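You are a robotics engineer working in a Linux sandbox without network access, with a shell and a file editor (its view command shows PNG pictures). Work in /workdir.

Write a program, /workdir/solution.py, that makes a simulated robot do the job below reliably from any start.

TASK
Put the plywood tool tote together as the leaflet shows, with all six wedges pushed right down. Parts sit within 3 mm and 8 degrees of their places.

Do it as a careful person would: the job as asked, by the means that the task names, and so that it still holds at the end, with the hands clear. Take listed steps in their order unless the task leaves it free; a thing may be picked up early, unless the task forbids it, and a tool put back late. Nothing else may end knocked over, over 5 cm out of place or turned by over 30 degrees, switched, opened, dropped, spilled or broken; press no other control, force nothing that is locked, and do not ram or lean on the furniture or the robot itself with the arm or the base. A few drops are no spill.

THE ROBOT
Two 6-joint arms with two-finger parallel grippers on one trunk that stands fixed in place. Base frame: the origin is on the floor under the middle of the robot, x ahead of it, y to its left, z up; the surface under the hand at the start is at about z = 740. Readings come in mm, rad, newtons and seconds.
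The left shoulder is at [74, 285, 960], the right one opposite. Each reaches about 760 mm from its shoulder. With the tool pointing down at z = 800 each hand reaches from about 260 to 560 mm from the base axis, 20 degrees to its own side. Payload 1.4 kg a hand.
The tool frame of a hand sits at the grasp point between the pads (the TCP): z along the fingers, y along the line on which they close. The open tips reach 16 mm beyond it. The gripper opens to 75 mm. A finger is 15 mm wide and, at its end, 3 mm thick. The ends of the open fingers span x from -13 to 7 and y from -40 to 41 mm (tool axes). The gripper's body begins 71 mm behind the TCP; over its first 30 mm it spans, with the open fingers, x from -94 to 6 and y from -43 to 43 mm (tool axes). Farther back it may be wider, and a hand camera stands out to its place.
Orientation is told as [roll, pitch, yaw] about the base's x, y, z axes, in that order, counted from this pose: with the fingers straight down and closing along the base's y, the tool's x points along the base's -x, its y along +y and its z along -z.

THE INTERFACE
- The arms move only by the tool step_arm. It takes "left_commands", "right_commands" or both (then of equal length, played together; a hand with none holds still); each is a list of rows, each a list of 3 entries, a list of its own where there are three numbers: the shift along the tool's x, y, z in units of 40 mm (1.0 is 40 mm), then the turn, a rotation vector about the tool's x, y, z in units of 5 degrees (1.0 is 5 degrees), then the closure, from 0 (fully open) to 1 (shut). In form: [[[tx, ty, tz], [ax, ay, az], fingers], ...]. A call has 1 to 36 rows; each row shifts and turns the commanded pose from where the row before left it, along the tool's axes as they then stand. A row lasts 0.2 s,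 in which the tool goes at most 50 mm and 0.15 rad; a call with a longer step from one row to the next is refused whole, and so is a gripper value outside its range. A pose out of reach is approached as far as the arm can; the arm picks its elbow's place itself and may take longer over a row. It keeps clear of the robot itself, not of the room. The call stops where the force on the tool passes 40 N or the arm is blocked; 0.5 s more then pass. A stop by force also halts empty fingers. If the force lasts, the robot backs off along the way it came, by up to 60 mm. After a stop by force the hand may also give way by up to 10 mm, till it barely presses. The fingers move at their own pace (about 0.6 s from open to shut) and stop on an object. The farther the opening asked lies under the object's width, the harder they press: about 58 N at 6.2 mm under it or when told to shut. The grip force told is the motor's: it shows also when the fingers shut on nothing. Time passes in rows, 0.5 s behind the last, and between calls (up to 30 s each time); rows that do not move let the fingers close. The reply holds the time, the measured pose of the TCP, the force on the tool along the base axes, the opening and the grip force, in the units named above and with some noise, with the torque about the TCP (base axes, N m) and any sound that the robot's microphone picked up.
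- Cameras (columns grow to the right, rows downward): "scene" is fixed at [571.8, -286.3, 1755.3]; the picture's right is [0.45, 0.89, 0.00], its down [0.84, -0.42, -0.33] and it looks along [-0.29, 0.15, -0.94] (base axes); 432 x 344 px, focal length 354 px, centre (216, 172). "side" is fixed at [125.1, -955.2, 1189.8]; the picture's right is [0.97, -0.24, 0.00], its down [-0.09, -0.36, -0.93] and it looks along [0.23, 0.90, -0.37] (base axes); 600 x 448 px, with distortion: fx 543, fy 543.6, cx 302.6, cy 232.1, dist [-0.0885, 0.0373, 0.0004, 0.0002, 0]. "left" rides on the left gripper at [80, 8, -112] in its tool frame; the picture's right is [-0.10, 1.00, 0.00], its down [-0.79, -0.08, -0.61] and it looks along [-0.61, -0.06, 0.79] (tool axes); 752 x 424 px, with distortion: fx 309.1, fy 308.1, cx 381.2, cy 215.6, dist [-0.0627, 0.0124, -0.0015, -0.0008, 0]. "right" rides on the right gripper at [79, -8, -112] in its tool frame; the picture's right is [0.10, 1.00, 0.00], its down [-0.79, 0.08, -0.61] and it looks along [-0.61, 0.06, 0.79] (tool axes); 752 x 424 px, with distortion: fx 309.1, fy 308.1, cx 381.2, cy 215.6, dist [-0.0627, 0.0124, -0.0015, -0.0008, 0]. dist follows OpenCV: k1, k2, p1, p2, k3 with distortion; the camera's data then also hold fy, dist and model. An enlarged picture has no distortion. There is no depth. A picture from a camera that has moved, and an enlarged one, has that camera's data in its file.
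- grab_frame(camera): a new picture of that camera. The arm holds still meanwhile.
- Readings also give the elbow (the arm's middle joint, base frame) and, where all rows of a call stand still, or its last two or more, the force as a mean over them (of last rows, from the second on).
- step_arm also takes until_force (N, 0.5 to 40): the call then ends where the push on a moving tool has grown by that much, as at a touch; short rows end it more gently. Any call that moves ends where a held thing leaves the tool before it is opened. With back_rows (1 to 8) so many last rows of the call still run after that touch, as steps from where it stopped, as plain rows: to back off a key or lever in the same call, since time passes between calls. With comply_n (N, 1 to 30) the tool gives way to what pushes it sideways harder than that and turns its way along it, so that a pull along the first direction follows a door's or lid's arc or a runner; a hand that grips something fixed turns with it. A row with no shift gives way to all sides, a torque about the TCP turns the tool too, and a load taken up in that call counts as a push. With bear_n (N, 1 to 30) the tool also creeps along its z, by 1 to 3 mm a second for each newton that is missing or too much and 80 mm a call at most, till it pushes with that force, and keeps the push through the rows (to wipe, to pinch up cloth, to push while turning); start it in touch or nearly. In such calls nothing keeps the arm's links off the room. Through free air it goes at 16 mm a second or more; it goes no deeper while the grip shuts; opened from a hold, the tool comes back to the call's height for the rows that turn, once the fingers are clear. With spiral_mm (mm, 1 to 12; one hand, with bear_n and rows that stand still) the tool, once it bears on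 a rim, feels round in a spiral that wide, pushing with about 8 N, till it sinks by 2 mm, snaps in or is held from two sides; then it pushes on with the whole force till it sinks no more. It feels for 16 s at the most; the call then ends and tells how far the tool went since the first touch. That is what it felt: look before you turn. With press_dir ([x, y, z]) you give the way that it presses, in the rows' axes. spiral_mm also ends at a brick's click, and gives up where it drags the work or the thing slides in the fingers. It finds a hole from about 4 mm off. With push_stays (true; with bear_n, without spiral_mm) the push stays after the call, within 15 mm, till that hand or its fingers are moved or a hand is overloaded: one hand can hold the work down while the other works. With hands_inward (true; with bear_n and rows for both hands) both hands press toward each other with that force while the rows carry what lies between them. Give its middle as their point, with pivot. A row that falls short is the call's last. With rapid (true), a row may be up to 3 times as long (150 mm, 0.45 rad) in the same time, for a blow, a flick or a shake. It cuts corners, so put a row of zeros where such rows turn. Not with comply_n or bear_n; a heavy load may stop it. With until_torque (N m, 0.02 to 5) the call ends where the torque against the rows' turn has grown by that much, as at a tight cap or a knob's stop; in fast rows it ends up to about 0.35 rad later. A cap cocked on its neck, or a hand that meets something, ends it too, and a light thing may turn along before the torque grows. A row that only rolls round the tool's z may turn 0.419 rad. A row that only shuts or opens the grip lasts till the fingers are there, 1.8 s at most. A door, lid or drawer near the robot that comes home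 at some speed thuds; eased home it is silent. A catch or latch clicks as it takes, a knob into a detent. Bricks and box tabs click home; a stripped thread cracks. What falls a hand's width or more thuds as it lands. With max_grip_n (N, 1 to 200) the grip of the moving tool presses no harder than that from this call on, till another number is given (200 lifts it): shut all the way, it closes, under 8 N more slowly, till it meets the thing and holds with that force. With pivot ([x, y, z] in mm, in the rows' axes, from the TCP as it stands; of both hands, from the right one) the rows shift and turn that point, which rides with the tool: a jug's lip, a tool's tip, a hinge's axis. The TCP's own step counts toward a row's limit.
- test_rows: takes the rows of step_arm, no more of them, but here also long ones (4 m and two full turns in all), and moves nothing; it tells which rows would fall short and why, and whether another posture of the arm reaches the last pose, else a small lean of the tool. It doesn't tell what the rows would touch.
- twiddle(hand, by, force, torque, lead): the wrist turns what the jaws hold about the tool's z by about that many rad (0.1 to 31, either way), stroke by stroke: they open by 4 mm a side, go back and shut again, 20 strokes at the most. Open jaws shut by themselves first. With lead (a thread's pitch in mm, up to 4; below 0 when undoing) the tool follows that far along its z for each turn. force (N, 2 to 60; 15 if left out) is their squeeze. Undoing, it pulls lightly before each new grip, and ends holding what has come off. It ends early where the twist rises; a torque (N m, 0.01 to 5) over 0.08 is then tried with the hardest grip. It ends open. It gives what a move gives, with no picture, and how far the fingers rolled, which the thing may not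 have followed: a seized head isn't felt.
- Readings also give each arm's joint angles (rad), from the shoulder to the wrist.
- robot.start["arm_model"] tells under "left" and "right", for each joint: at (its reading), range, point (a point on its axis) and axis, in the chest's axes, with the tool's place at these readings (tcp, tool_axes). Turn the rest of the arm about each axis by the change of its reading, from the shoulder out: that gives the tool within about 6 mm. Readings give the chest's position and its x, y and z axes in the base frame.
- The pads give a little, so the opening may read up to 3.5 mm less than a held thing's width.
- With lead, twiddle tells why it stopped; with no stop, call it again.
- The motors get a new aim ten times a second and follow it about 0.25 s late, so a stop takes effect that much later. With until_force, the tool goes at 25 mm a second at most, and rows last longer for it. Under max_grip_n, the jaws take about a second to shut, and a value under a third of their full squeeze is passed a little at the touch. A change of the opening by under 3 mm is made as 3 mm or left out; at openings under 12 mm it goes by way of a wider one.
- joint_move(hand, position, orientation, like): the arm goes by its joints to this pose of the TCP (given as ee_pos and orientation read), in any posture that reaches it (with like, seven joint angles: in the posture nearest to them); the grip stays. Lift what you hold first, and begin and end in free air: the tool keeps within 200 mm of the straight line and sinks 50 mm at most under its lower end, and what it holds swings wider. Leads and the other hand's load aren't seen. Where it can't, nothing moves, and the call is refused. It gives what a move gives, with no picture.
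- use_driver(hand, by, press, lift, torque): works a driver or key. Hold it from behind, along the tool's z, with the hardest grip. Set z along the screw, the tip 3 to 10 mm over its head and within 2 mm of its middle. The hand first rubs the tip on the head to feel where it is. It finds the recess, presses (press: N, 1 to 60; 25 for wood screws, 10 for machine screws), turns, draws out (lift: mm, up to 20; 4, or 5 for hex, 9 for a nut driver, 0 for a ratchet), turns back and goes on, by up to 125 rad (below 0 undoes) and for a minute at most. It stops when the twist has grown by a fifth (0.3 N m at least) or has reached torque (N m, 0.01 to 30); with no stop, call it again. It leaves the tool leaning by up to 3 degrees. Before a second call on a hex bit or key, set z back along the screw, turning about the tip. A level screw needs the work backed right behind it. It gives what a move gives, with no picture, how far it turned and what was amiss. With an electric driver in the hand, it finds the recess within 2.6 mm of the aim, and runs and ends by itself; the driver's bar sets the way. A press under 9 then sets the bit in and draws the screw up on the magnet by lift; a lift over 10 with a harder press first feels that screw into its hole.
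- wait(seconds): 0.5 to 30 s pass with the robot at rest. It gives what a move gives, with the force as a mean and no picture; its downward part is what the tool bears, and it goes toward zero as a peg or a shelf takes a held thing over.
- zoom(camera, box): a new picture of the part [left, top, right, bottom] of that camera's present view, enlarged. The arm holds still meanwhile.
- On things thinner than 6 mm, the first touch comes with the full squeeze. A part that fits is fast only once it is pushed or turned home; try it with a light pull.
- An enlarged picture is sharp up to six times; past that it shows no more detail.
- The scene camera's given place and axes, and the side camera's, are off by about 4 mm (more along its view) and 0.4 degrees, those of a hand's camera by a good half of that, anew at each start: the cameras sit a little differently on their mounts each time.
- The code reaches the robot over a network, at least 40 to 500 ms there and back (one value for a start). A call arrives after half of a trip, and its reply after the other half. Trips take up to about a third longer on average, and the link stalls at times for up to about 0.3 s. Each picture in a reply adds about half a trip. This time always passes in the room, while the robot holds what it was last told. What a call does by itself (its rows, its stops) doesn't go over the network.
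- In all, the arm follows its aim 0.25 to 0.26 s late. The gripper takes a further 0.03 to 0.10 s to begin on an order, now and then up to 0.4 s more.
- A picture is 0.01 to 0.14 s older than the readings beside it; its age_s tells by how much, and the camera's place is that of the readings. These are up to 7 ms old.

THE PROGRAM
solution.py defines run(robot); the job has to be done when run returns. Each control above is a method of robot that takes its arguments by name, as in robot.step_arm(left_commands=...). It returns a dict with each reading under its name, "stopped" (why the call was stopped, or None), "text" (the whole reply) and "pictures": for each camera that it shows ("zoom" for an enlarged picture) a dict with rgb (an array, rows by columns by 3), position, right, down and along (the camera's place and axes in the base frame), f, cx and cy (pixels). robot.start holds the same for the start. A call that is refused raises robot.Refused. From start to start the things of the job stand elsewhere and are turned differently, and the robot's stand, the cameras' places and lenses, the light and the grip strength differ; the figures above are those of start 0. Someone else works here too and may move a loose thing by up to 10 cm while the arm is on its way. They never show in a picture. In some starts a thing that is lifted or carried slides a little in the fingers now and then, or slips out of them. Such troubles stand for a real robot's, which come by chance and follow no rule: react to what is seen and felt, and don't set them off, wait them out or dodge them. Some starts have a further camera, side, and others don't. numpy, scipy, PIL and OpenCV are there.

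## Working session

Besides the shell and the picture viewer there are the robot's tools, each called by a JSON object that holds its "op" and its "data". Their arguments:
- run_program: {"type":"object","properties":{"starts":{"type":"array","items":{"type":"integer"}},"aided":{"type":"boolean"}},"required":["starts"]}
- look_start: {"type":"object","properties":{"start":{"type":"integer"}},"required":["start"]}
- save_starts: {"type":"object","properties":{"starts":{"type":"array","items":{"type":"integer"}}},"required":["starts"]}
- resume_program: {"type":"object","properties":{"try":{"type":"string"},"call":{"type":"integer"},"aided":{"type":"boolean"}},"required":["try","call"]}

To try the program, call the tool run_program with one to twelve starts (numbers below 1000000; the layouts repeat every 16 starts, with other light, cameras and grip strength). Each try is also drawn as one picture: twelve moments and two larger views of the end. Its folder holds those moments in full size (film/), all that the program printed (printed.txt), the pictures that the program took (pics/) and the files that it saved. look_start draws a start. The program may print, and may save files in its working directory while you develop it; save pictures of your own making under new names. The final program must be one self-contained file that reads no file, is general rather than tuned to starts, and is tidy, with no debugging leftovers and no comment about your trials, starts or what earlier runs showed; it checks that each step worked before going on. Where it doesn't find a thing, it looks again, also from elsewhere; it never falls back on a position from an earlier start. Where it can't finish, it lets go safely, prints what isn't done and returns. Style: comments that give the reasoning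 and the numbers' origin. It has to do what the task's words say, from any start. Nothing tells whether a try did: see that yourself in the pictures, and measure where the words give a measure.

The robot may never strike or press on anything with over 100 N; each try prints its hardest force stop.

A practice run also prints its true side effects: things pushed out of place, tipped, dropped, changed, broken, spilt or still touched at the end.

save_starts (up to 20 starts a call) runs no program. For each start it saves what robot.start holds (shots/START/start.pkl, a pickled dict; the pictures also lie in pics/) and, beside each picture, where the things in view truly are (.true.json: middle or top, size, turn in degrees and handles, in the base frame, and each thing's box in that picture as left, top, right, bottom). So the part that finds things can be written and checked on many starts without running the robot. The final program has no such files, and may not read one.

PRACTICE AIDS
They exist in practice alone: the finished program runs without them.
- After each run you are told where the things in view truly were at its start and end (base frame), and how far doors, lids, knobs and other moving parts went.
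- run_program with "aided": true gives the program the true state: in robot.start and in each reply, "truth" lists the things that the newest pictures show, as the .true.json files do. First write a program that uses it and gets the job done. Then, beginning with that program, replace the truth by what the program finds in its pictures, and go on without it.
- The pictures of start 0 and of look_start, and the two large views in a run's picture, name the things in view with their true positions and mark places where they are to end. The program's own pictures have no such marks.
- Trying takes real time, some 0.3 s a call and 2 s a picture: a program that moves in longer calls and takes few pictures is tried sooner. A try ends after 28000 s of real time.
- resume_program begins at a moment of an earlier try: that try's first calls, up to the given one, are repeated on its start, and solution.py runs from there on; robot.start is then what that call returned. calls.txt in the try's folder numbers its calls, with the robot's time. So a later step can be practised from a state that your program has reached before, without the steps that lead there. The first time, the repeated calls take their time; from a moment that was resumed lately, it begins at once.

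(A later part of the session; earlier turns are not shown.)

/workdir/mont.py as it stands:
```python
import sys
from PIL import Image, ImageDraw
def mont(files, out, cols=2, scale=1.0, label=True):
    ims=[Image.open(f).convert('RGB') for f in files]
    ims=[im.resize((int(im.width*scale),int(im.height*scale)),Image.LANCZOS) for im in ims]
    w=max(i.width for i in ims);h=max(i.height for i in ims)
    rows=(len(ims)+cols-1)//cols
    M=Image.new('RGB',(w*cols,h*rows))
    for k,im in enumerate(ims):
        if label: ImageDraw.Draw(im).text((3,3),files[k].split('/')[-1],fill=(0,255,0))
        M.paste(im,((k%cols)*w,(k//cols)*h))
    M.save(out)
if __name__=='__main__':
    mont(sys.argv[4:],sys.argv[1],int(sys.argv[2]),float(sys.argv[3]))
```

```bash
cd /workdir/runs/047_start304/pics && python /workdir/mont.py /workdir/tmp/m304.png 4 0.5 512_zoom.png 518_zoom.png 533_right.png 534_zoom.png 1032_zoom.png 1035_zoom.png 1052_right.png 1053_zoom.png
```

```text
(no output)
```

View /workdir/tmp/m304.png

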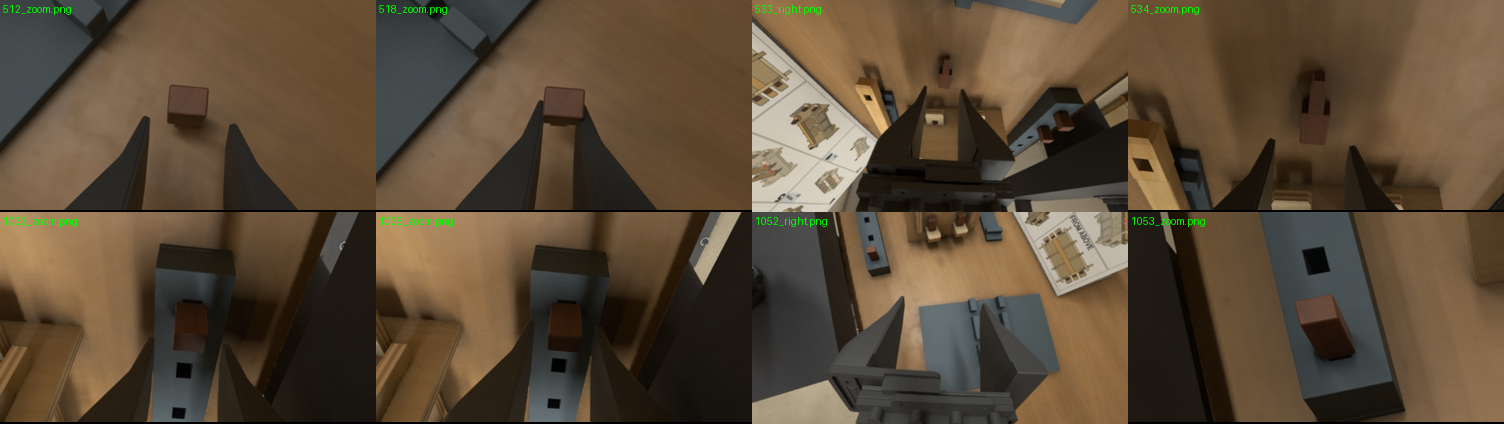

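```bash
cd /workdir && sed -n 1,300p solution.py
```

```text
"""Puts the plywood tool tote together in the leaflet's order: the two ends onto the floor's tenons,
four wedges, the two sides, the two dividers, the bar, and its two wedges.

The joints have under a millimetre of play, while the hands truly lie some millimetres and degrees from
where they are read. So every part has a solid model whose edges are fitted to the pictures. That finds the
things, shows where a hand truly is and how a part lies in it, and checks each part once it is set in.
Hand, grasp and way are chosen anew for each part from the same models. While one hand sets a part in, the
other watches from aside and, for the ends, holds the floor down. Whenever a check fails, the hands draw
back, the bench is looked over again, and the work goes on from what is seen there.

The file runs from the bottom layer up: poses, models, fitting, kinematics, an arm, finding things,
the bench, planning, taking and setting in, and the whole job.
"""
import contextlib
import copy
import itertools
import os

os.environ.setdefault("OPENBLAS_NUM_THREADS", "1")      # the matrices are small; more threads only cost time

import cv2
import numpy as np
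from scipy.spatial import ConvexHull
from scipy.spatial.transform import Rotation

# ---------------------------------------------------------------------------
# Poses (4 x 4 matrices; mm and rad unless a name says degrees)
# ---------------------------------------------------------------------------

X, Y, Z = np.eye(3)
DEG = np.pi / 180
TOOL_DOWN = np.diag([-1.0, 1.0, -1.0])      # tool axes at orientation [0, 0, 0]
HALF_TURN = np.diag([-1.0, -1.0, 1.0, 1.0])     # about z; it leaves every part as it is
FLAT = np.array([1, 1, 0, 0, 0, 1])         # the parts of a twist that keep a thing on the table
norm, inv = np.linalg.norm, np.linalg.inv


class Trouble(Exception):
    """A step has not worked."""


def must(stopped):
    """Moves return why they were stopped, or None."""
    if stopped:
        raise Trouble(stopped)


def unit(v):
    return np.asarray(v, float) / max(norm(v), 1e-12)


def cross(a, b):
    """np.cross for the last axis, without its overhead."""
    return a[..., [1, 2, 0]] * b[..., [2, 0, 1]] - a[..., [2, 0, 1]] * b[..., [1, 2, 0]]


def rot(vector):
    return cv2.Rodrigues(np.asarray(vector, float))[0]


def rotvec(R):
    return Rotation.from_matrix(R[:3, :3]).as_rotvec()


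def pose(p=(0, 0, 0), R=None):
    T = np.eye(4)
    T[:3, 3] = p
    if R is not None:
        T[:3, :3] = R
    return T


def flat_pose(x, y, z, yaw):
    return pose((x, y, z), rot(Z * yaw))


def apply(T, points):
    return np.asarray(points, float) @ T[:3, :3].T + T[:3, 3]


def carried(T, points):
    """Points (n, m, 3) or (m, 3), taken along by each of the poses T (n, 4, 4)."""
    return points @ T[:, :3, :3].transpose(0, 2, 1) + T[:, None, :3, 3]


def shifted(T, v):
    return pose(v) @ T


def twisted(T, twist, pivot=None):
    """T shifted by twist[:3] and turned by twist[3:] about pivot (base axes)."""
    pivot = T[:3, 3] if pivot is None else pivot
    R = rot(twist[3:])
    return pose(R @ (T[:3, 3] - pivot) + pivot + twist[:3], R @ T[:3, :3])


def difference(A, B):
    """The twist that takes pose B to pose A."""
    return np.r_[A[:3, 3] - B[:3, 3], rotvec(A[:3, :3] @ B[:3, :3].T)]


def heading(T):
    return np.arctan2(T[1, 0], T[0, 0])


def angle_between(a, b):
    return np.arccos(np.clip(unit(a) @ unit(b), -1, 1))


# ---------------------------------------------------------------------------
# Solid models. Sizes were measured in enlarged pictures of the parts.
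# ---------------------------------------------------------------------------

def box(x0, x1, y0, y1, z0, z1):
    return np.array(list(itertools.product((x0, x1), (y0, y1), (z0, z1))), float)


def slab(outline, thickness=9.0):
    """A convex outline in x and z, cut from the 9 mm ply."""
    return np.array([(x, s * thickness / 2, z) for x, z in outline for s in (-1, 1)], float)


def strip(x0, x1, z0, z1):
    return box(x0, x1, -4.5, 4.5, z0, z1)


def mirrored(solids):
    """The solids and their mirror images across x = 0."""
    return solids + [s * (-1, 1, 1) for s in solids]


class Shape:
    """A union of convex solids, with points step mm apart along its outer edges, or at least
    so many on each where the short edges matter. The first solid's edges may be rounded."""

    def __init__(self, solids, step=None, rounding=0.0, least=1):
        self.solids, self.least = solids, least
        faces = [self._planes(s) for s in solids]
        most = max(len(f) for f in faces)
        self.planes = np.array([np.vstack([f] + [f[:1]] * (most - len(f))) for f in faces])
        self.corners = np.vstack(solids)
        self.low, self.high = self.corners.min(0), self.corners.max(0)
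        self.middle = (self.low + self.high) / 2
        self.radius = norm(self.corners - self.middle, axis=1).max()
        self.edge = np.zeros((0, 14))
        if step:
            self.edge = np.vstack([self._edge_points(s, f, step, rounding * (s is solids[0]))
                                   for s, f in zip(solids, faces)])
        self.outline = self.edge[np.unique((self.edge[:, :3] / 9).round(), axis=0, return_index=True)[1], :3]

    @staticmethod
    def _planes(solid):
        planes = ConvexHull(solid).equations
        return planes[np.unique(planes.round(4) + 0.0, axis=0, return_index=True)[1]]

    def _edge_points(self, solid, planes, step, rounding):
        """Rows of point, direction, the two faces' normals, length and rounding. Seams,
        where a face is covered by a neighbouring solid, are left out."""
        on = np.abs(solid @ planes[:, :3].T + planes[:, 3]) < 1e-3
        rows = [np.zeros((0, 14))]
        for i, j in itertools.combinations(range(len(planes)), 2):
            ends = solid[on[:, i] & on[:, j]]
            if len(ends) < 2:
                continue
            n1, n2 = planes[i, :3], planes[j, :3]
            along = unit(cross(n1, n2))
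            a, b = ends[(ends @ along).argmin()], ends[(ends @ along).argmax()]
            if norm(b - a) < 3:
                continue
            count = max(round(norm(b - a) / step), min(self.least, round(norm(b - a) / 1.5)))
            points = a + np.outer((np.arange(count) + 0.5) / count, b - a)
            bare = np.ones(count, bool)
            for n, other in ((n1, n2), (n2, n1)):
                bare &= self.distance(points + 0.1 * n - 0.3 * unit(other - n * (n @ other))) > 0
            rest = np.r_[along, n1, n2, norm(b - a) / count, rounding]
            rows.append(np.hstack([points[bare], np.tile(rest, (bare.sum(), 1))]))
        return np.vstack(rows)

    def _heights(self, points):
        """Height of each point over each face: faces, solids, points."""
        planes = self.planes.transpose(1, 0, 2)
        return planes[..., :3] @ points.T + planes[..., 3:]

    def distance(self, points):
        """Distance to the shape, negative inside; too small by a little near corners."""
        return self._heights(points).max(0).min(0)

    def hides(self, eye, points, margin):
        """Which points the shape, grown by margin, hides from the eye; a camera's own housing hides none."""
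        a = self._heights(eye[None]) - margin
        if a.max(0).min() < 0:
            return np.zeros(len(points), bool)
        b = self._heights(points) - margin
        crossing = a / np.where(np.abs(a - b) < 1e-9, 1e-9, a - b)
        enter = np.where(a > 0, np.where(b > 0, 2.0, crossing), 0.0).max(0)
        leave = np.where((a <= 0) & (b > 0), crossing, 1.0).min(0)
        return (enter < leave).any(0)


def pierced_tongue(y, half_width, z0, z1):
    """The last 38 mm of a tenon or of the bar: a 12.6 x 9 mm wedge hole and a
    tip with a 2 mm lead."""
    y0, y1 = y - half_width, y + half_width
    tip = np.vstack([box(122.3, 135, y0, y1, z0, z1), box(138, 138, y0 + 2, y1 - 2, z0 + 2, z1 - 2)])
    return [box(100, 109.7, y0, y1, z0, z1), box(109.7, 122.3, y0, y - 4.5, z0, z1),
            box(109.7, 122.3, y + 4.5, y1, z0, z1), tip]


TABLE = 740.0
HOLE_X = 116.0          # wedge holes, from the middle of the floor or the bar
END_X = 104.5           # middle of an end panel when it is home
TENON_Y = 30.0
SIDE_Y = 55.5
DIVIDER_X = 33.3
DECK_Z = 36.0           # top of the floor and its tenons over the table
WINDOW_Z = 126.0        # middle of the ends' windows
SHANK, HEAD = 21.0, 26.0

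# The floor's frame lies on the table under its middle, x along it.
FLOOR = Shape([box(-100, 100, -60, 60, 24, 36)] + mirrored(
    [box(62, 82, -57, 57, 0, 24)] + pierced_tongue(TENON_Y, 13, 24, 36) + pierced_tongue(-TENON_Y, 13, 24, 36)), 6, 1.2)
# A panel's frame lies at the middle of its lower edge, x along that edge.
END = Shape([strip(-80, 80, 0, 23.2), strip(-16.2, 16.2, 23.2, 36.8), strip(-80, 80, 36.8, 63),
             strip(-50.5, 50.5, 63, 90), slab([(-44, 90), (44, 90), (34.3, 117.2), (-34.3, 117.2)]),
             slab([(-28, 134.8), (28, 134.8), (24, 146), (18, 150), (-18, 150), (-24, 146)])] + mirrored(
    [strip(43.8, 80, 23.2, 36.8), strip(60.5, 80, 63, 90),
     slab([(10.8, 117.2), (34.3, 117.2), (28, 134.8), (10.8, 134.8)])]), 6)
SIDE = Shape([strip(-99.5, 99.5, 0, 27), strip(-28.3, 28.3, 27, 54)] + mirrored(
    [strip(109.5, 121, 0, 27), strip(38.3, 121, 27, 54)]), 6)
DIVIDER = Shape([strip(-50.5, 50.5, 0, 27), strip(-72, 72, 27, 54)] + mirrored([strip(60.5, 72, 0, 27)]), 6)
BAR = Shape([box(-100, 100, -10, 10, -8, 8)] + mirrored(pierced_tongue(0, 10, -8, 8)), 6, 1.2, 9)
# A wedge's frame lies under its head, x across the head's 12 mm.
WEDGE = Shape([box(-6, 6, -8, 8, 0, HEAD), box(-6, 6, -4.2, 4.2, -8.5, 0),
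               np.vstack([box(-6, 6, -4.2, 4.2, -8.5, -8.5), box(-4, 4, -3, 3, -SHANK, -SHANK)])], 3, 1.1, 4)
WEIGHTS = {END: 1.0, SIDE: 0.7, DIVIDER: 0.4, BAR: 0.55, WEDGE: 0.04}      # N, by their volumes at 0.65 g/cm3
BLOCK_HOLES = 46.0 * np.arange(6) - 115
BLOCK = Shape([box(-138, 138, -20, -5, 0, 28), box(-138, 138, 5, 20, 0, 28)] +
              [box(max(x - 39, -138), x - 7, -5, 5, 0, 28) for x in BLOCK_HOLES] + [box(122, 138, -5, 5, 0, 28)], 7)
# A holder's x runs along its panels, which stand 55 mm apart on its 9 mm base.
HOLDER = Shape([box(-135, 135, -85, 85, 0, 9)] + mirrored(
    [box(24, 36, a, b, 9, 25) for a, b in ((-83, -60), (-50, -5), (5, 50), (60, 83))]), 8)
REST = Shape([box(-90, 90, -20, 20, 0, 9)] + mirrored([box(64, 76, -20, 20, 9, 19)]), 8)
# The leaflet's board leans back toward +x from its lower edge.
LEAFLET = Shape([np.array([(x + back, y, z) for x, z in ((0, 2), (148, 271))
                           for y in (-210, 210) for back in (0, 3)])], 12)


class Body:
    """A shape at a pose, which may ride on another body."""

    def __init__(self, name, shape=None, T=None, parent=None, margin=-0.3):
        self.name, self.shape, self.parent, self.margin = name, shape, parent, margin
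        self.local = np.eye(4) if T is None else T
        self.home = None        # for a part of the tote, where it belongs on its parent

    @property
    def T(self):
        return self.local if self.parent is None else self.parent.T @ self.local

    @T.setter
    def T(self, T):
        self.local = T if self.parent is None else inv(self.parent.T) @ T

    def ride_on(self, parent):
        T = self.T
        self.parent = parent
        self.T = T

    def rides_on(self, other):
        return self is other or (self.parent is not None and self.parent.rides_on(other))


# ---------------------------------------------------------------------------
# Fitting the models' edges to pictures
# ---------------------------------------------------------------------------

class Picture:
    """A picture and the body of the camera that took it; without rgb, one that is only thought of."""

    def __init__(self, data, camera):
        self.camera, self.rgb = camera, data.get("rgb")
        self.f = np.array([data["f"], data.get("fy") or data["f"]], float)
        # The given centre counts from the picture's corner, arrays from the first pixel's middle.
        self.centre = np.array([data["cx"], data["cy"]], float) - 0.5
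        self.dist = np.array(data["dist"], float) if data.get("dist") is not None else np.zeros(5)
        self.size = np.array(data["size"] if self.rgb is None else self.rgb.shape[1::-1])
        if self.rgb is not None:
            # Logarithms make an edge in shadow as strong as one in the light. Shadows
            # hardly change the two colour ratios, so these count for more.
            r, g, b = cv2.split(np.log(cv2.GaussianBlur(self.rgb.astype(np.float32), (0, 0), 0.7) + 25))
            self.tones = cv2.merge([(r + g + b) / 3, 1.2 * (r - b), 1.2 * (r - g)])

    def fixed(self):
        """The picture with a camera of its own, which stays where it is when the hand moves on."""
        picture = copy.copy(self)
        picture.camera = Body(self.camera.name, None, self.camera.T)
        return picture

    def project(self, points):
        """Pixels and depths of points of the base frame."""
```

```bash
cd /workdir && grep -n -i "say(\|print(\|open(\|pickle\|truth\|start [0-9]\|trial\|debug\|todo \|XXX\|earlier run\|layout" solution.py; python - <<'EOF'
import ast,re,collections
src=open('/workdir/solution.py').read()
t=ast.parse(src)
names=collections.Counter(re.findall(r'[A-Za-z_]\w*',src))
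defs=[n.name for n in ast.walk(t) if isinstance(n,(ast.FunctionDef,ast.ClassDef))]
defs+=[x.id for n in t.body if isinstance(n,ast.Assign) for tg in n.targets for x in ast.walk(tg) if isinstance(x,ast.Name)]
print('unused:',[d for d in defs if names[d]<2])
EOF
python -m pyflakes solution.py 2>&1 | head
```

```text
2008:            todo = [seat for seat in step if not seat.is_done()]
2199:        todo = self.open_seats()
2205:        bare = [seat for seat in todo if not any((part, seat) in plans for part in parts)]
3082:            print(f"Hitch: {trouble}.")
3113:            print("The tote is together and all six wedges are down.")
3117:            print(f"Not done: {', '.join(left) or ('the last check' if self.steps else 'finding the parts')}.")
unused: []
python3.13: No module named pyflakes
```

```bash
cd /workdir && cat src/h_survey.py; grep -n "#\|\"\"\"" src/f_find.py src/c_fit.py src/d_kin.py | cut -c1-170
```

```text
# ---------------------------------------------------------------------------
# Taking stock of the bench
# ---------------------------------------------------------------------------

WORK_AREA = np.array([165, 760, -620, 620])     # what the arms can reach of the table
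# What the arms keep out of at either side; a parked hand may swing over its lower part.
WALL = Shape([box(150, 1000, -200, 200, 0, TABLE + 250), box(150, 1000, -80, 80, TABLE + 250, 1500)])
HOLDER_SLOTS = {END: 55.0, SIDE: 0.0, DIVIDER: -55.0}


def corners_of(bodies):
    return np.vstack([apply(b.T, b.shape.corners) for b in bodies])


class Survey(Bench):
    area = WORK_AREA        # where things are looked for

    def around(self, point, reach):
        """The part of that area within reach of the point."""
        square = np.repeat(point[:2], 2) + reach * np.array([-1, 1, -1, 1])
        return np.clip(square, np.repeat(self.area[::2], 2), np.repeat(self.area[1::2], 2))

    def of(self, shape):
        return [thing for thing in self.things if thing.shape is shape]

    def overview(self):
        for arm in self.arms:
            if not arm.busy:
                self.park(arm, 105)
        return self.picture(self.scene)

    def hand_view(self, arm, points, near=260, unknown=0):
        """A picture of the points by the hand's camera, with the hand's pose put right by it."""
        picture = self.go_and_see(arm, points, near, near + 80, 50, unknown)
        if self.in_view([picture]):
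            self.fit([picture], tries=3)
        return picture

    def hand_views(self, area, unknown):
        """Pictures by the hands' cameras that together cover the area, from its middle outward."""
        spots = [np.linspace(a, b, 2 * int((b - a) / 300) + 3)[1::2] for a, b in (area[:2], area[2:])]
        middle = area.reshape(2, 2).mean(1)
        for x, y in sorted(itertools.product(*spots), key=lambda spot: norm(spot - middle)):
            points = np.array([(x + a, y + b, TABLE) for a in (-100, 0, 100) for b in (-100, 0, 100)])
            for arm in sorted(self.arms, key=lambda a: -a.sign * y):
                try:
                    if not arm.held:
                        yield self.hand_view(arm, points, 340, unknown)
                        break
                except Trouble:
                    pass

    def spot(self, picture, group, area, turns):
        """Looks for a group of bodies, the first of which carries the others, in the picture."""
        root, before = group[0], group[0].T
        lie = inv(flat_pose(*before[:2, 3], TABLE, heading(before)))
        members = [(body.shape, lie @ body.T) for body in group]
        new = [body for body in group if body not in self.things]
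        places = [place @ members[0][1] for place in likely_places(picture, members, area, turns, 8)]
        places = [T for T in places if self.is_vacant(root.shape, T)] if root.shape in LIES else places
        self.things += new
        for root.T in places[:4]:
            zoom = self.picture(picture.camera, corners_of(group), 40)
            fit = Fit([zoom], group, self.hiders(), {root: on_table(8, 3)})
            # What a known thing carried may have gone.
            if fit.agrees(group, 60, 0.55) or (not new and fit.agrees([root], 60, 0.65)):
                self.fit([zoom], {root: on_table(2, 1)})
                return zoom
        root.T = before
        self.things = [thing for thing in self.things if thing not in new]
        return None

    def survey(self):
        self.things = []
        overview = self.overview()
        self.floor, self.block, self.rest = Body("floor", FLOOR), Body("block", BLOCK), Body("rest", REST)
        self.bar = Body("bar", BAR, pose(27 * Z), self.rest)
        wanted = [(group, WORK_AREA, (0, np.pi)) for group in ([self.floor], [self.block], [self.rest, self.bar])]
        for half in ((60, 620), (-620, -60)):
            holder = Body("holder", HOLDER)
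            panels = [Body(name, shape, pose((0, y, 9)), holder)
                      for name, (shape, y) in zip(("end", "side", "divider"), HOLDER_SLOTS.items())]
            wanted.append(([holder] + panels, np.r_[WORK_AREA[:2], half], (0, 2 * np.pi)))
        for group, _, _ in wanted:
            group[0].T = pose(TABLE * Z)
        zooms = [zoom for zoom in (self.spot(overview, *want) for want in wanted) if zoom]
        if not zooms:
            raise Trouble("none of the parts is to be seen")
        roots = [thing for thing in self.things if thing.parent is None]
        self.fit(zooms, {self.scene: loose((4, 4, 6), 0.4), **{root: on_table(6, 1) for root in roots}})
        behind = max(thing.T[0, 3] for thing in roots if thing.shape is not HOLDER)
        # What stands in the way, as it stood for the overview.
        hiders = [Body("", body.shape, body.T, margin=3) for body in self.hiders()]
        edge = leaflet_edge(overview, (behind, np.mean([root.T[1, 3] for root in roots])), hiders)
        self.things += [Body("leaflet", LEAFLET, edge)] if edge is not None else []
        for group, area, turns in wanted:
            views = self.hand_views(area, 165)
            if group[0] not in self.things and not any(self.spot(picture, group, area, turns) for picture in views):
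                raise Trouble(f"the {group[0].name} is not to be seen")
        if self.floor.T[1, 0] < 0:      # from here on the floor's x points to the robot's left
            self.floor.T = self.floor.T @ HALF_TURN
        # The table stands square to the robot and comes at least as near as what stands on it.
        feet = corners_of([self.block] + self.of(HOLDER))
        near = feet[:, 0].min()
        sides = [table_side(overview, near, y, hiders) for y in (feet[:, 1].min(), feet[:, 1].max())]
        self.table_top = np.array([(near, sides[0] + 40), (WORK_AREA[1], sides[1] - 40)])
        self.area = np.r_[WORK_AREA[:2], min(WORK_AREA[2], sides[0]), max(WORK_AREA[3], sides[1])]
        # Other furniture stands close beside the table, which ends some 250 mm beyond the holders.
        self.walls = [Body("wall", WALL, pose(Y * y)) for y in (feet[:, 1].min() - 460, feet[:, 1].max() + 460)]
        stretch = np.array([(x, y, 20) for x in np.linspace(-200, 200, 9) for y in (-60, 0, 60)])
        stretch = apply(self.block.T, stretch)
        self.spot_wedges(self.picture(self.scene, stretch, 10))
        for arm in self.arms:
            its_half = stretch[arm.sign * (stretch[:, 1] - stretch[:, 1].mean()) > -60]
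            self.spot_wedges(self.hand_view(arm, its_half, unknown=50))
        self.find_wedges(self.block.T[:3, 3])

    def lose(self, part):
        part.ride_on(None)
        part.home = None
        self.things.remove(part)
        self.missing.append(part)
        for seat in itertools.chain(*self.steps):
            seat.part = None if seat.part is part else seat.part

    # Wedges

    def find_wedges(self, near, count=6):
        """Looks on, first round the point near, till so many wedges are known."""
        def views():
            yield self.overview()
            yield from self.hand_views(self.around(near, 140), 50)
            yield from self.hand_views(self.area, 50)

        pictures = views()
        while len(self.of(WEDGE)) < count:
            picture = next(pictures, None)
            if picture is None:
                raise Trouble("a wedge is not to be found")
            self.spot_wedges(picture)

    def unexplained(self, picture):
        """The picture's redness, but for the wedges that are known."""
        known = covered(picture, [wedge.T for wedge in self.of(WEDGE)])
        return redness(picture) * (1 - cv2.dilate(known, np.ones((5, 5), np.uint8)))

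    def spot_wedges(self, picture):
        """Takes a close look at each red patch of the picture and adds the wedges that it finds."""
        tried = np.zeros(picture.size[::-1], np.uint8)
        eye, leaflets = picture.camera.T[:3, 3], self.of(LEAFLET)
        while len(self.of(WEDGE)) < 6:
            red = cv2.morphologyEx((self.unexplained(picture) > 0.3).astype(np.uint8), cv2.MORPH_OPEN, np.ones((2, 2)))
            patches = []
            for k, (*_, size) in enumerate((found := cv2.connectedComponentsWithStats(red * (1 - tried)))[2][1:], 1):
                point = on_ray(picture, found[3][k], TABLE + 25)
                area = size * (norm(point - eye) / picture.f[0]) ** 2       # a head's top has 192 square mm
                if (80 < area < 5000 and (np.abs(self.around(point, 0)[::2] - point[:2]) < 25).all()
                        and unhidden(eye, point[None], leaflets + [self.trunk])[0]):
                    patches.append((min(area, 300), k))
            if not patches:
                return
            patch = (found[1] == max(patches)[1]).astype(np.uint8)
            pixel = cv2.minMaxLoc(cv2.distanceTransform(patch, cv2.DIST_L2, 3))[3]
            wedge = self.identify(picture.camera, on_ray(picture, pixel, TABLE + 25))
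            tried |= cv2.circle(patch * (wedge is None), pixel, 2, 1, -1).astype(np.uint8)

    def identify(self, camera, point):
        """Adds the wedge that the camera sees toward the point, if a close picture shows clearly how it lies."""
        picture = self.picture(camera, point, 45)
        eye, pixel = camera.T[:3, 3], picture.project(point)[0]
        evidence = self.unexplained(picture)
        # Where something stands before the place, a lack of red says nothing.
        grid = np.mgrid[0:picture.size[1]:4, 0:picture.size[0]:4]
        rays = picture.rays(grid[::-1].reshape(2, -1).T)
        free = unhidden(eye, eye + rays / norm(rays, axis=1)[:, None] * norm(point - eye), self.hiders())
        free = cv2.resize(free.reshape(grid.shape[1:]).astype(np.float32), tuple(picture.size.tolist()))
        evidence = np.maximum(evidence, -free)
        hole = loose((0.8, 0.6, 0), (1.5, 1.5, 4), self.block.T)
        guesses = [(T, self.block, hole) for T in self.free_holes()
                   if norm(cross(apply(T, 13 * Z) - eye, unit(point - eye))) < 45]
        for level in TABLE + np.array([0, 9, 28, DECK_Z]):
            if self.bears(on_ray(picture, pixel, level + 8), level, 25):
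                guesses += [(T, None, on_table(1.5, 6)) for T in wedge_guesses(picture, evidence, pixel, level)
                            if self.bears(apply(T, 8 * Z), level, 2) and self.is_vacant(WEDGE, T)]
        best = (0, None)
        for T, parent, play in guesses:
            wedge = Body("wedge", WEDGE, T)
            fit = Fit([picture], [wedge], self.hiders() + [wedge], {wedge: play}, 1)
            mask = covered(picture, [wedge.T]) > 0
            gain = evidence[mask].sum() * (norm(point - eye) / picture.f[0]) ** 2
            clear = fit.agrees([wedge], 22, 0.5) and evidence[mask].sum() > 0.5 * np.abs(evidence[mask]).sum()
            # Being in a hole explains the same patch with fewer free numbers.
            rating = gain + 15 * fit.score + 100 * bool(parent)
            if rating > best[0]:
                wedge.ride_on(parent)
                best = (rating, wedge if clear and gain > 120 else None)
        if best[1]:
            self.things.append(best[1])
        return best[1]

    def free_holes(self):
        holes = [self.block.T @ pose((x, 0, 28)) for x in BLOCK_HOLES]
        return [T for T in holes if all(norm(wedge.T[:3, 3] - T[:3, 3]) > 10 for wedge in self.of(WEDGE))]

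    def bears(self, point, level, reach):
        """Whether there is a surface at that level within reach of the point."""
        under = np.array([(*point[:2], level - 2)]) + reach * np.array([(0, 0, 0), X, -X, Y, -Y])
        return level == TABLE or any(((t.shape.distance(apply(inv(t.T), under)) < 0) &
                                      (t.shape.distance(apply(inv(t.T), under + 4 * Z)) > 0)).any()
                                     for t in self.things)

    def is_vacant(self, shape, T):
        points = apply(shifted(T, 3 * Z), shape.outline)
        return clearance(points[None], np.zeros(len(points)), self.things).min() > -3


src/f_find.py:1:# ---------------------------------------------------------------------------
src/f_find.py:2:# Finding things whose place is not known
src/f_find.py:3:# ---------------------------------------------------------------------------
src/f_find.py:5:GRID = 3.0          # mm between the places tried
src/f_find.py:6:TURNS = 12          # directions into which edges are sorted
src/f_find.py:10:    """How much each grid point of the plane looks like an edge, for each direction of its normal.
src/f_find.py:11:    Known marks the pixels that don't count."""
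src/f_find.py:26:        # An edge counts for less where there are many, as on the leaflet.
src/f_find.py:32:    """Tries each outline at each grid point of the area (x0, x1, y0, y1), and gives the best as number and place.
src/f_find.py:33:    An outline's rows are a point's x and y, its edge's direction, and the number of the plane that it lies in."""
src/f_find.py:56:    """The best poses on the table, within the area and between two turns, for a group of (shape, pose)."""
src/f_find.py:77:    """The least turn that takes direction a to direction b."""
src/f_find.py:82:    """The best poses within reach of the point for a part whose face is turned by up to 66 degrees from the camera.
src/f_find.py:84:    face slants, so each pose comes with its mirror image in that plane."""
src/f_find.py:89:    count = np.arange(120)      # slants that are spread evenly, as on a sunflower
src/f_find.py:108:    """From -1 to 1: how far each pixel has the wedges' reddish brown rather than the table's tan."""
src/f_find.py:110:    # Light and shade move a colour along one line of these two ratios; the wedges lie 0.12 to 0.22 off it.
src/f_find.py:121:    """A wedge at T as a small mask, with the pixel of its upper left corner."""
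src/f_find.py:131:    """Which pixels wedges at these poses cover."""
src/f_find.py:146:# How a loose part can stand or lie on a level: the turn, and the height of its frame.
src/f_find.py:153:    """For each way to lie on the level, the two poses near the pixel that cover most of the evidence."""
src/f_find.py:160:    for k, (R, height) in list(enumerate(WEDGE_LIES))[int(level > TABLE):]:     # one that fell there won't stand
src/f_find.py:175:    """The pixels of a grid of points, and which of them the picture shows."""
src/f_find.py:182:    """The pose of the leaflet's lower edge: the line behind the point near where white paper begins."""
src/f_find.py:192:        # Paper behind the line and none before it, over the leaflet's 420 mm.
src/f_find.py:201:    """How far the table is seen to go on beyond y = start, away from the robot's middle: up to the
src/f_find.py:202:    first line along x at which the tone changes, or at which the picture shows no more of it."""
src/c_fit.py:1:# ---------------------------------------------------------------------------
src/c_fit.py:2:# Fitting the models' edges to pictures
src/c_fit.py:3:# ---------------------------------------------------------------------------
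src/c_fit.py:6:    """A picture and the body of the camera that took it; without rgb, one that is only thought of."""
src/c_fit.py:11:        # The given centre counts from the picture's corner, arrays from the first pixel's middle.
src/c_fit.py:16:            # Logarithms make an edge in shadow as strong as one in the light. Shadows
src/c_fit.py:17:            # hardly change the two colour ratios, so these count for more.
src/c_fit.py:22:        """The picture with a camera of its own, which stays where it is when the hand moves on."""
src/c_fit.py:28:        """Pixels and depths of points of the base frame."""
src/c_fit.py:44:        """Directions, in the base frame, of pixels (n, 2)."""
src/c_fit.py:59:    """Which points none of the bodies hides from the eye."""
src/c_fit.py:75:    """How far a pose may be off (one sigma), as columns of twists. The numbers
src/c_fit.py:77:    told from the body's origin in base axes."""
src/c_fit.py:90:    """Moves the free bodies (a dict of body: twists from loose()) till the edges
src/c_fit.py:93:    are tried before the best few are polished."""
src/c_fit.py:95:    PEAKS = 6           # candidate edges kept for a model point
src/c_fit.py:96:    CLUTTER = 0.25      # strength that explains a point no better than chance
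src/c_fit.py:97:    WEIGHT = 0.25       # neighbouring points share their errors, so each counts a quarter
src/c_fit.py:121:        """The edge points in view: pixels, normals, lengths, errors (in pixels, half of one being noise),
src/c_fit.py:122:        derivatives and owners."""
src/c_fit.py:131:            # A rounded edge shows where the line of sight grazes it.
src/c_fit.py:135:            # Real edges are some 0.2 mm vague; the light decides where a rounded one between two faces shows.
src/c_fit.py:155:        """The strongest edges across each model point: offsets in pixels and strengths from 0 to 1."""
src/c_fit.py:171:        """Looks for edges round the pose z, as far as a covariance of z says they may be."""
src/c_fit.py:205:        """The best distinct poses near z, from count random ones."""
src/c_fit.py:240:        """How far a free body was moved, and the covariance of that, both in the sigmas of its looseness."""
src/c_fit.py:245:        """The covariance that the pictures would give if half of the edges in view were found."""
src/c_fit.py:253:        """Covariances (n, 3, 3) of the body's place against the other's, at each of the points."""
src/c_fit.py:261:        """How many of the bodies' edge points are in view, and the share of them that lie on an edge."""
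src/d_kin.py:1:# ---------------------------------------------------------------------------
src/d_kin.py:2:# Kinematics. Lengths and ranges are those of robot.start["arm_model"]. The six
src/d_kin.py:3:# angles are: swing about the upright, shoulder, elbow and wrist pitch, wrist
src/d_kin.py:4:# yaw, and roll; with the last two the same way round for both arms.
src/d_kin.py:5:# ---------------------------------------------------------------------------
src/d_kin.py:9:WRIST_TO_TCP = np.array([44.0, 0.0, 166.3])     # tool axes
src/d_kin.py:15:    """Tool poses, joint points and joint axes for angles q (..., 6); foot lies on the first axis."""
src/d_kin.py:37:    """The angles, elbow up, for tool poses (..., 4, 4). Where the arm is too short
src/d_kin.py:38:    they are NaN, or the nearest with the elbow 5 degrees short of stretched."""
src/d_kin.py:62:    """The least angle left to any joint's stop, or to a stretched elbow."""
```

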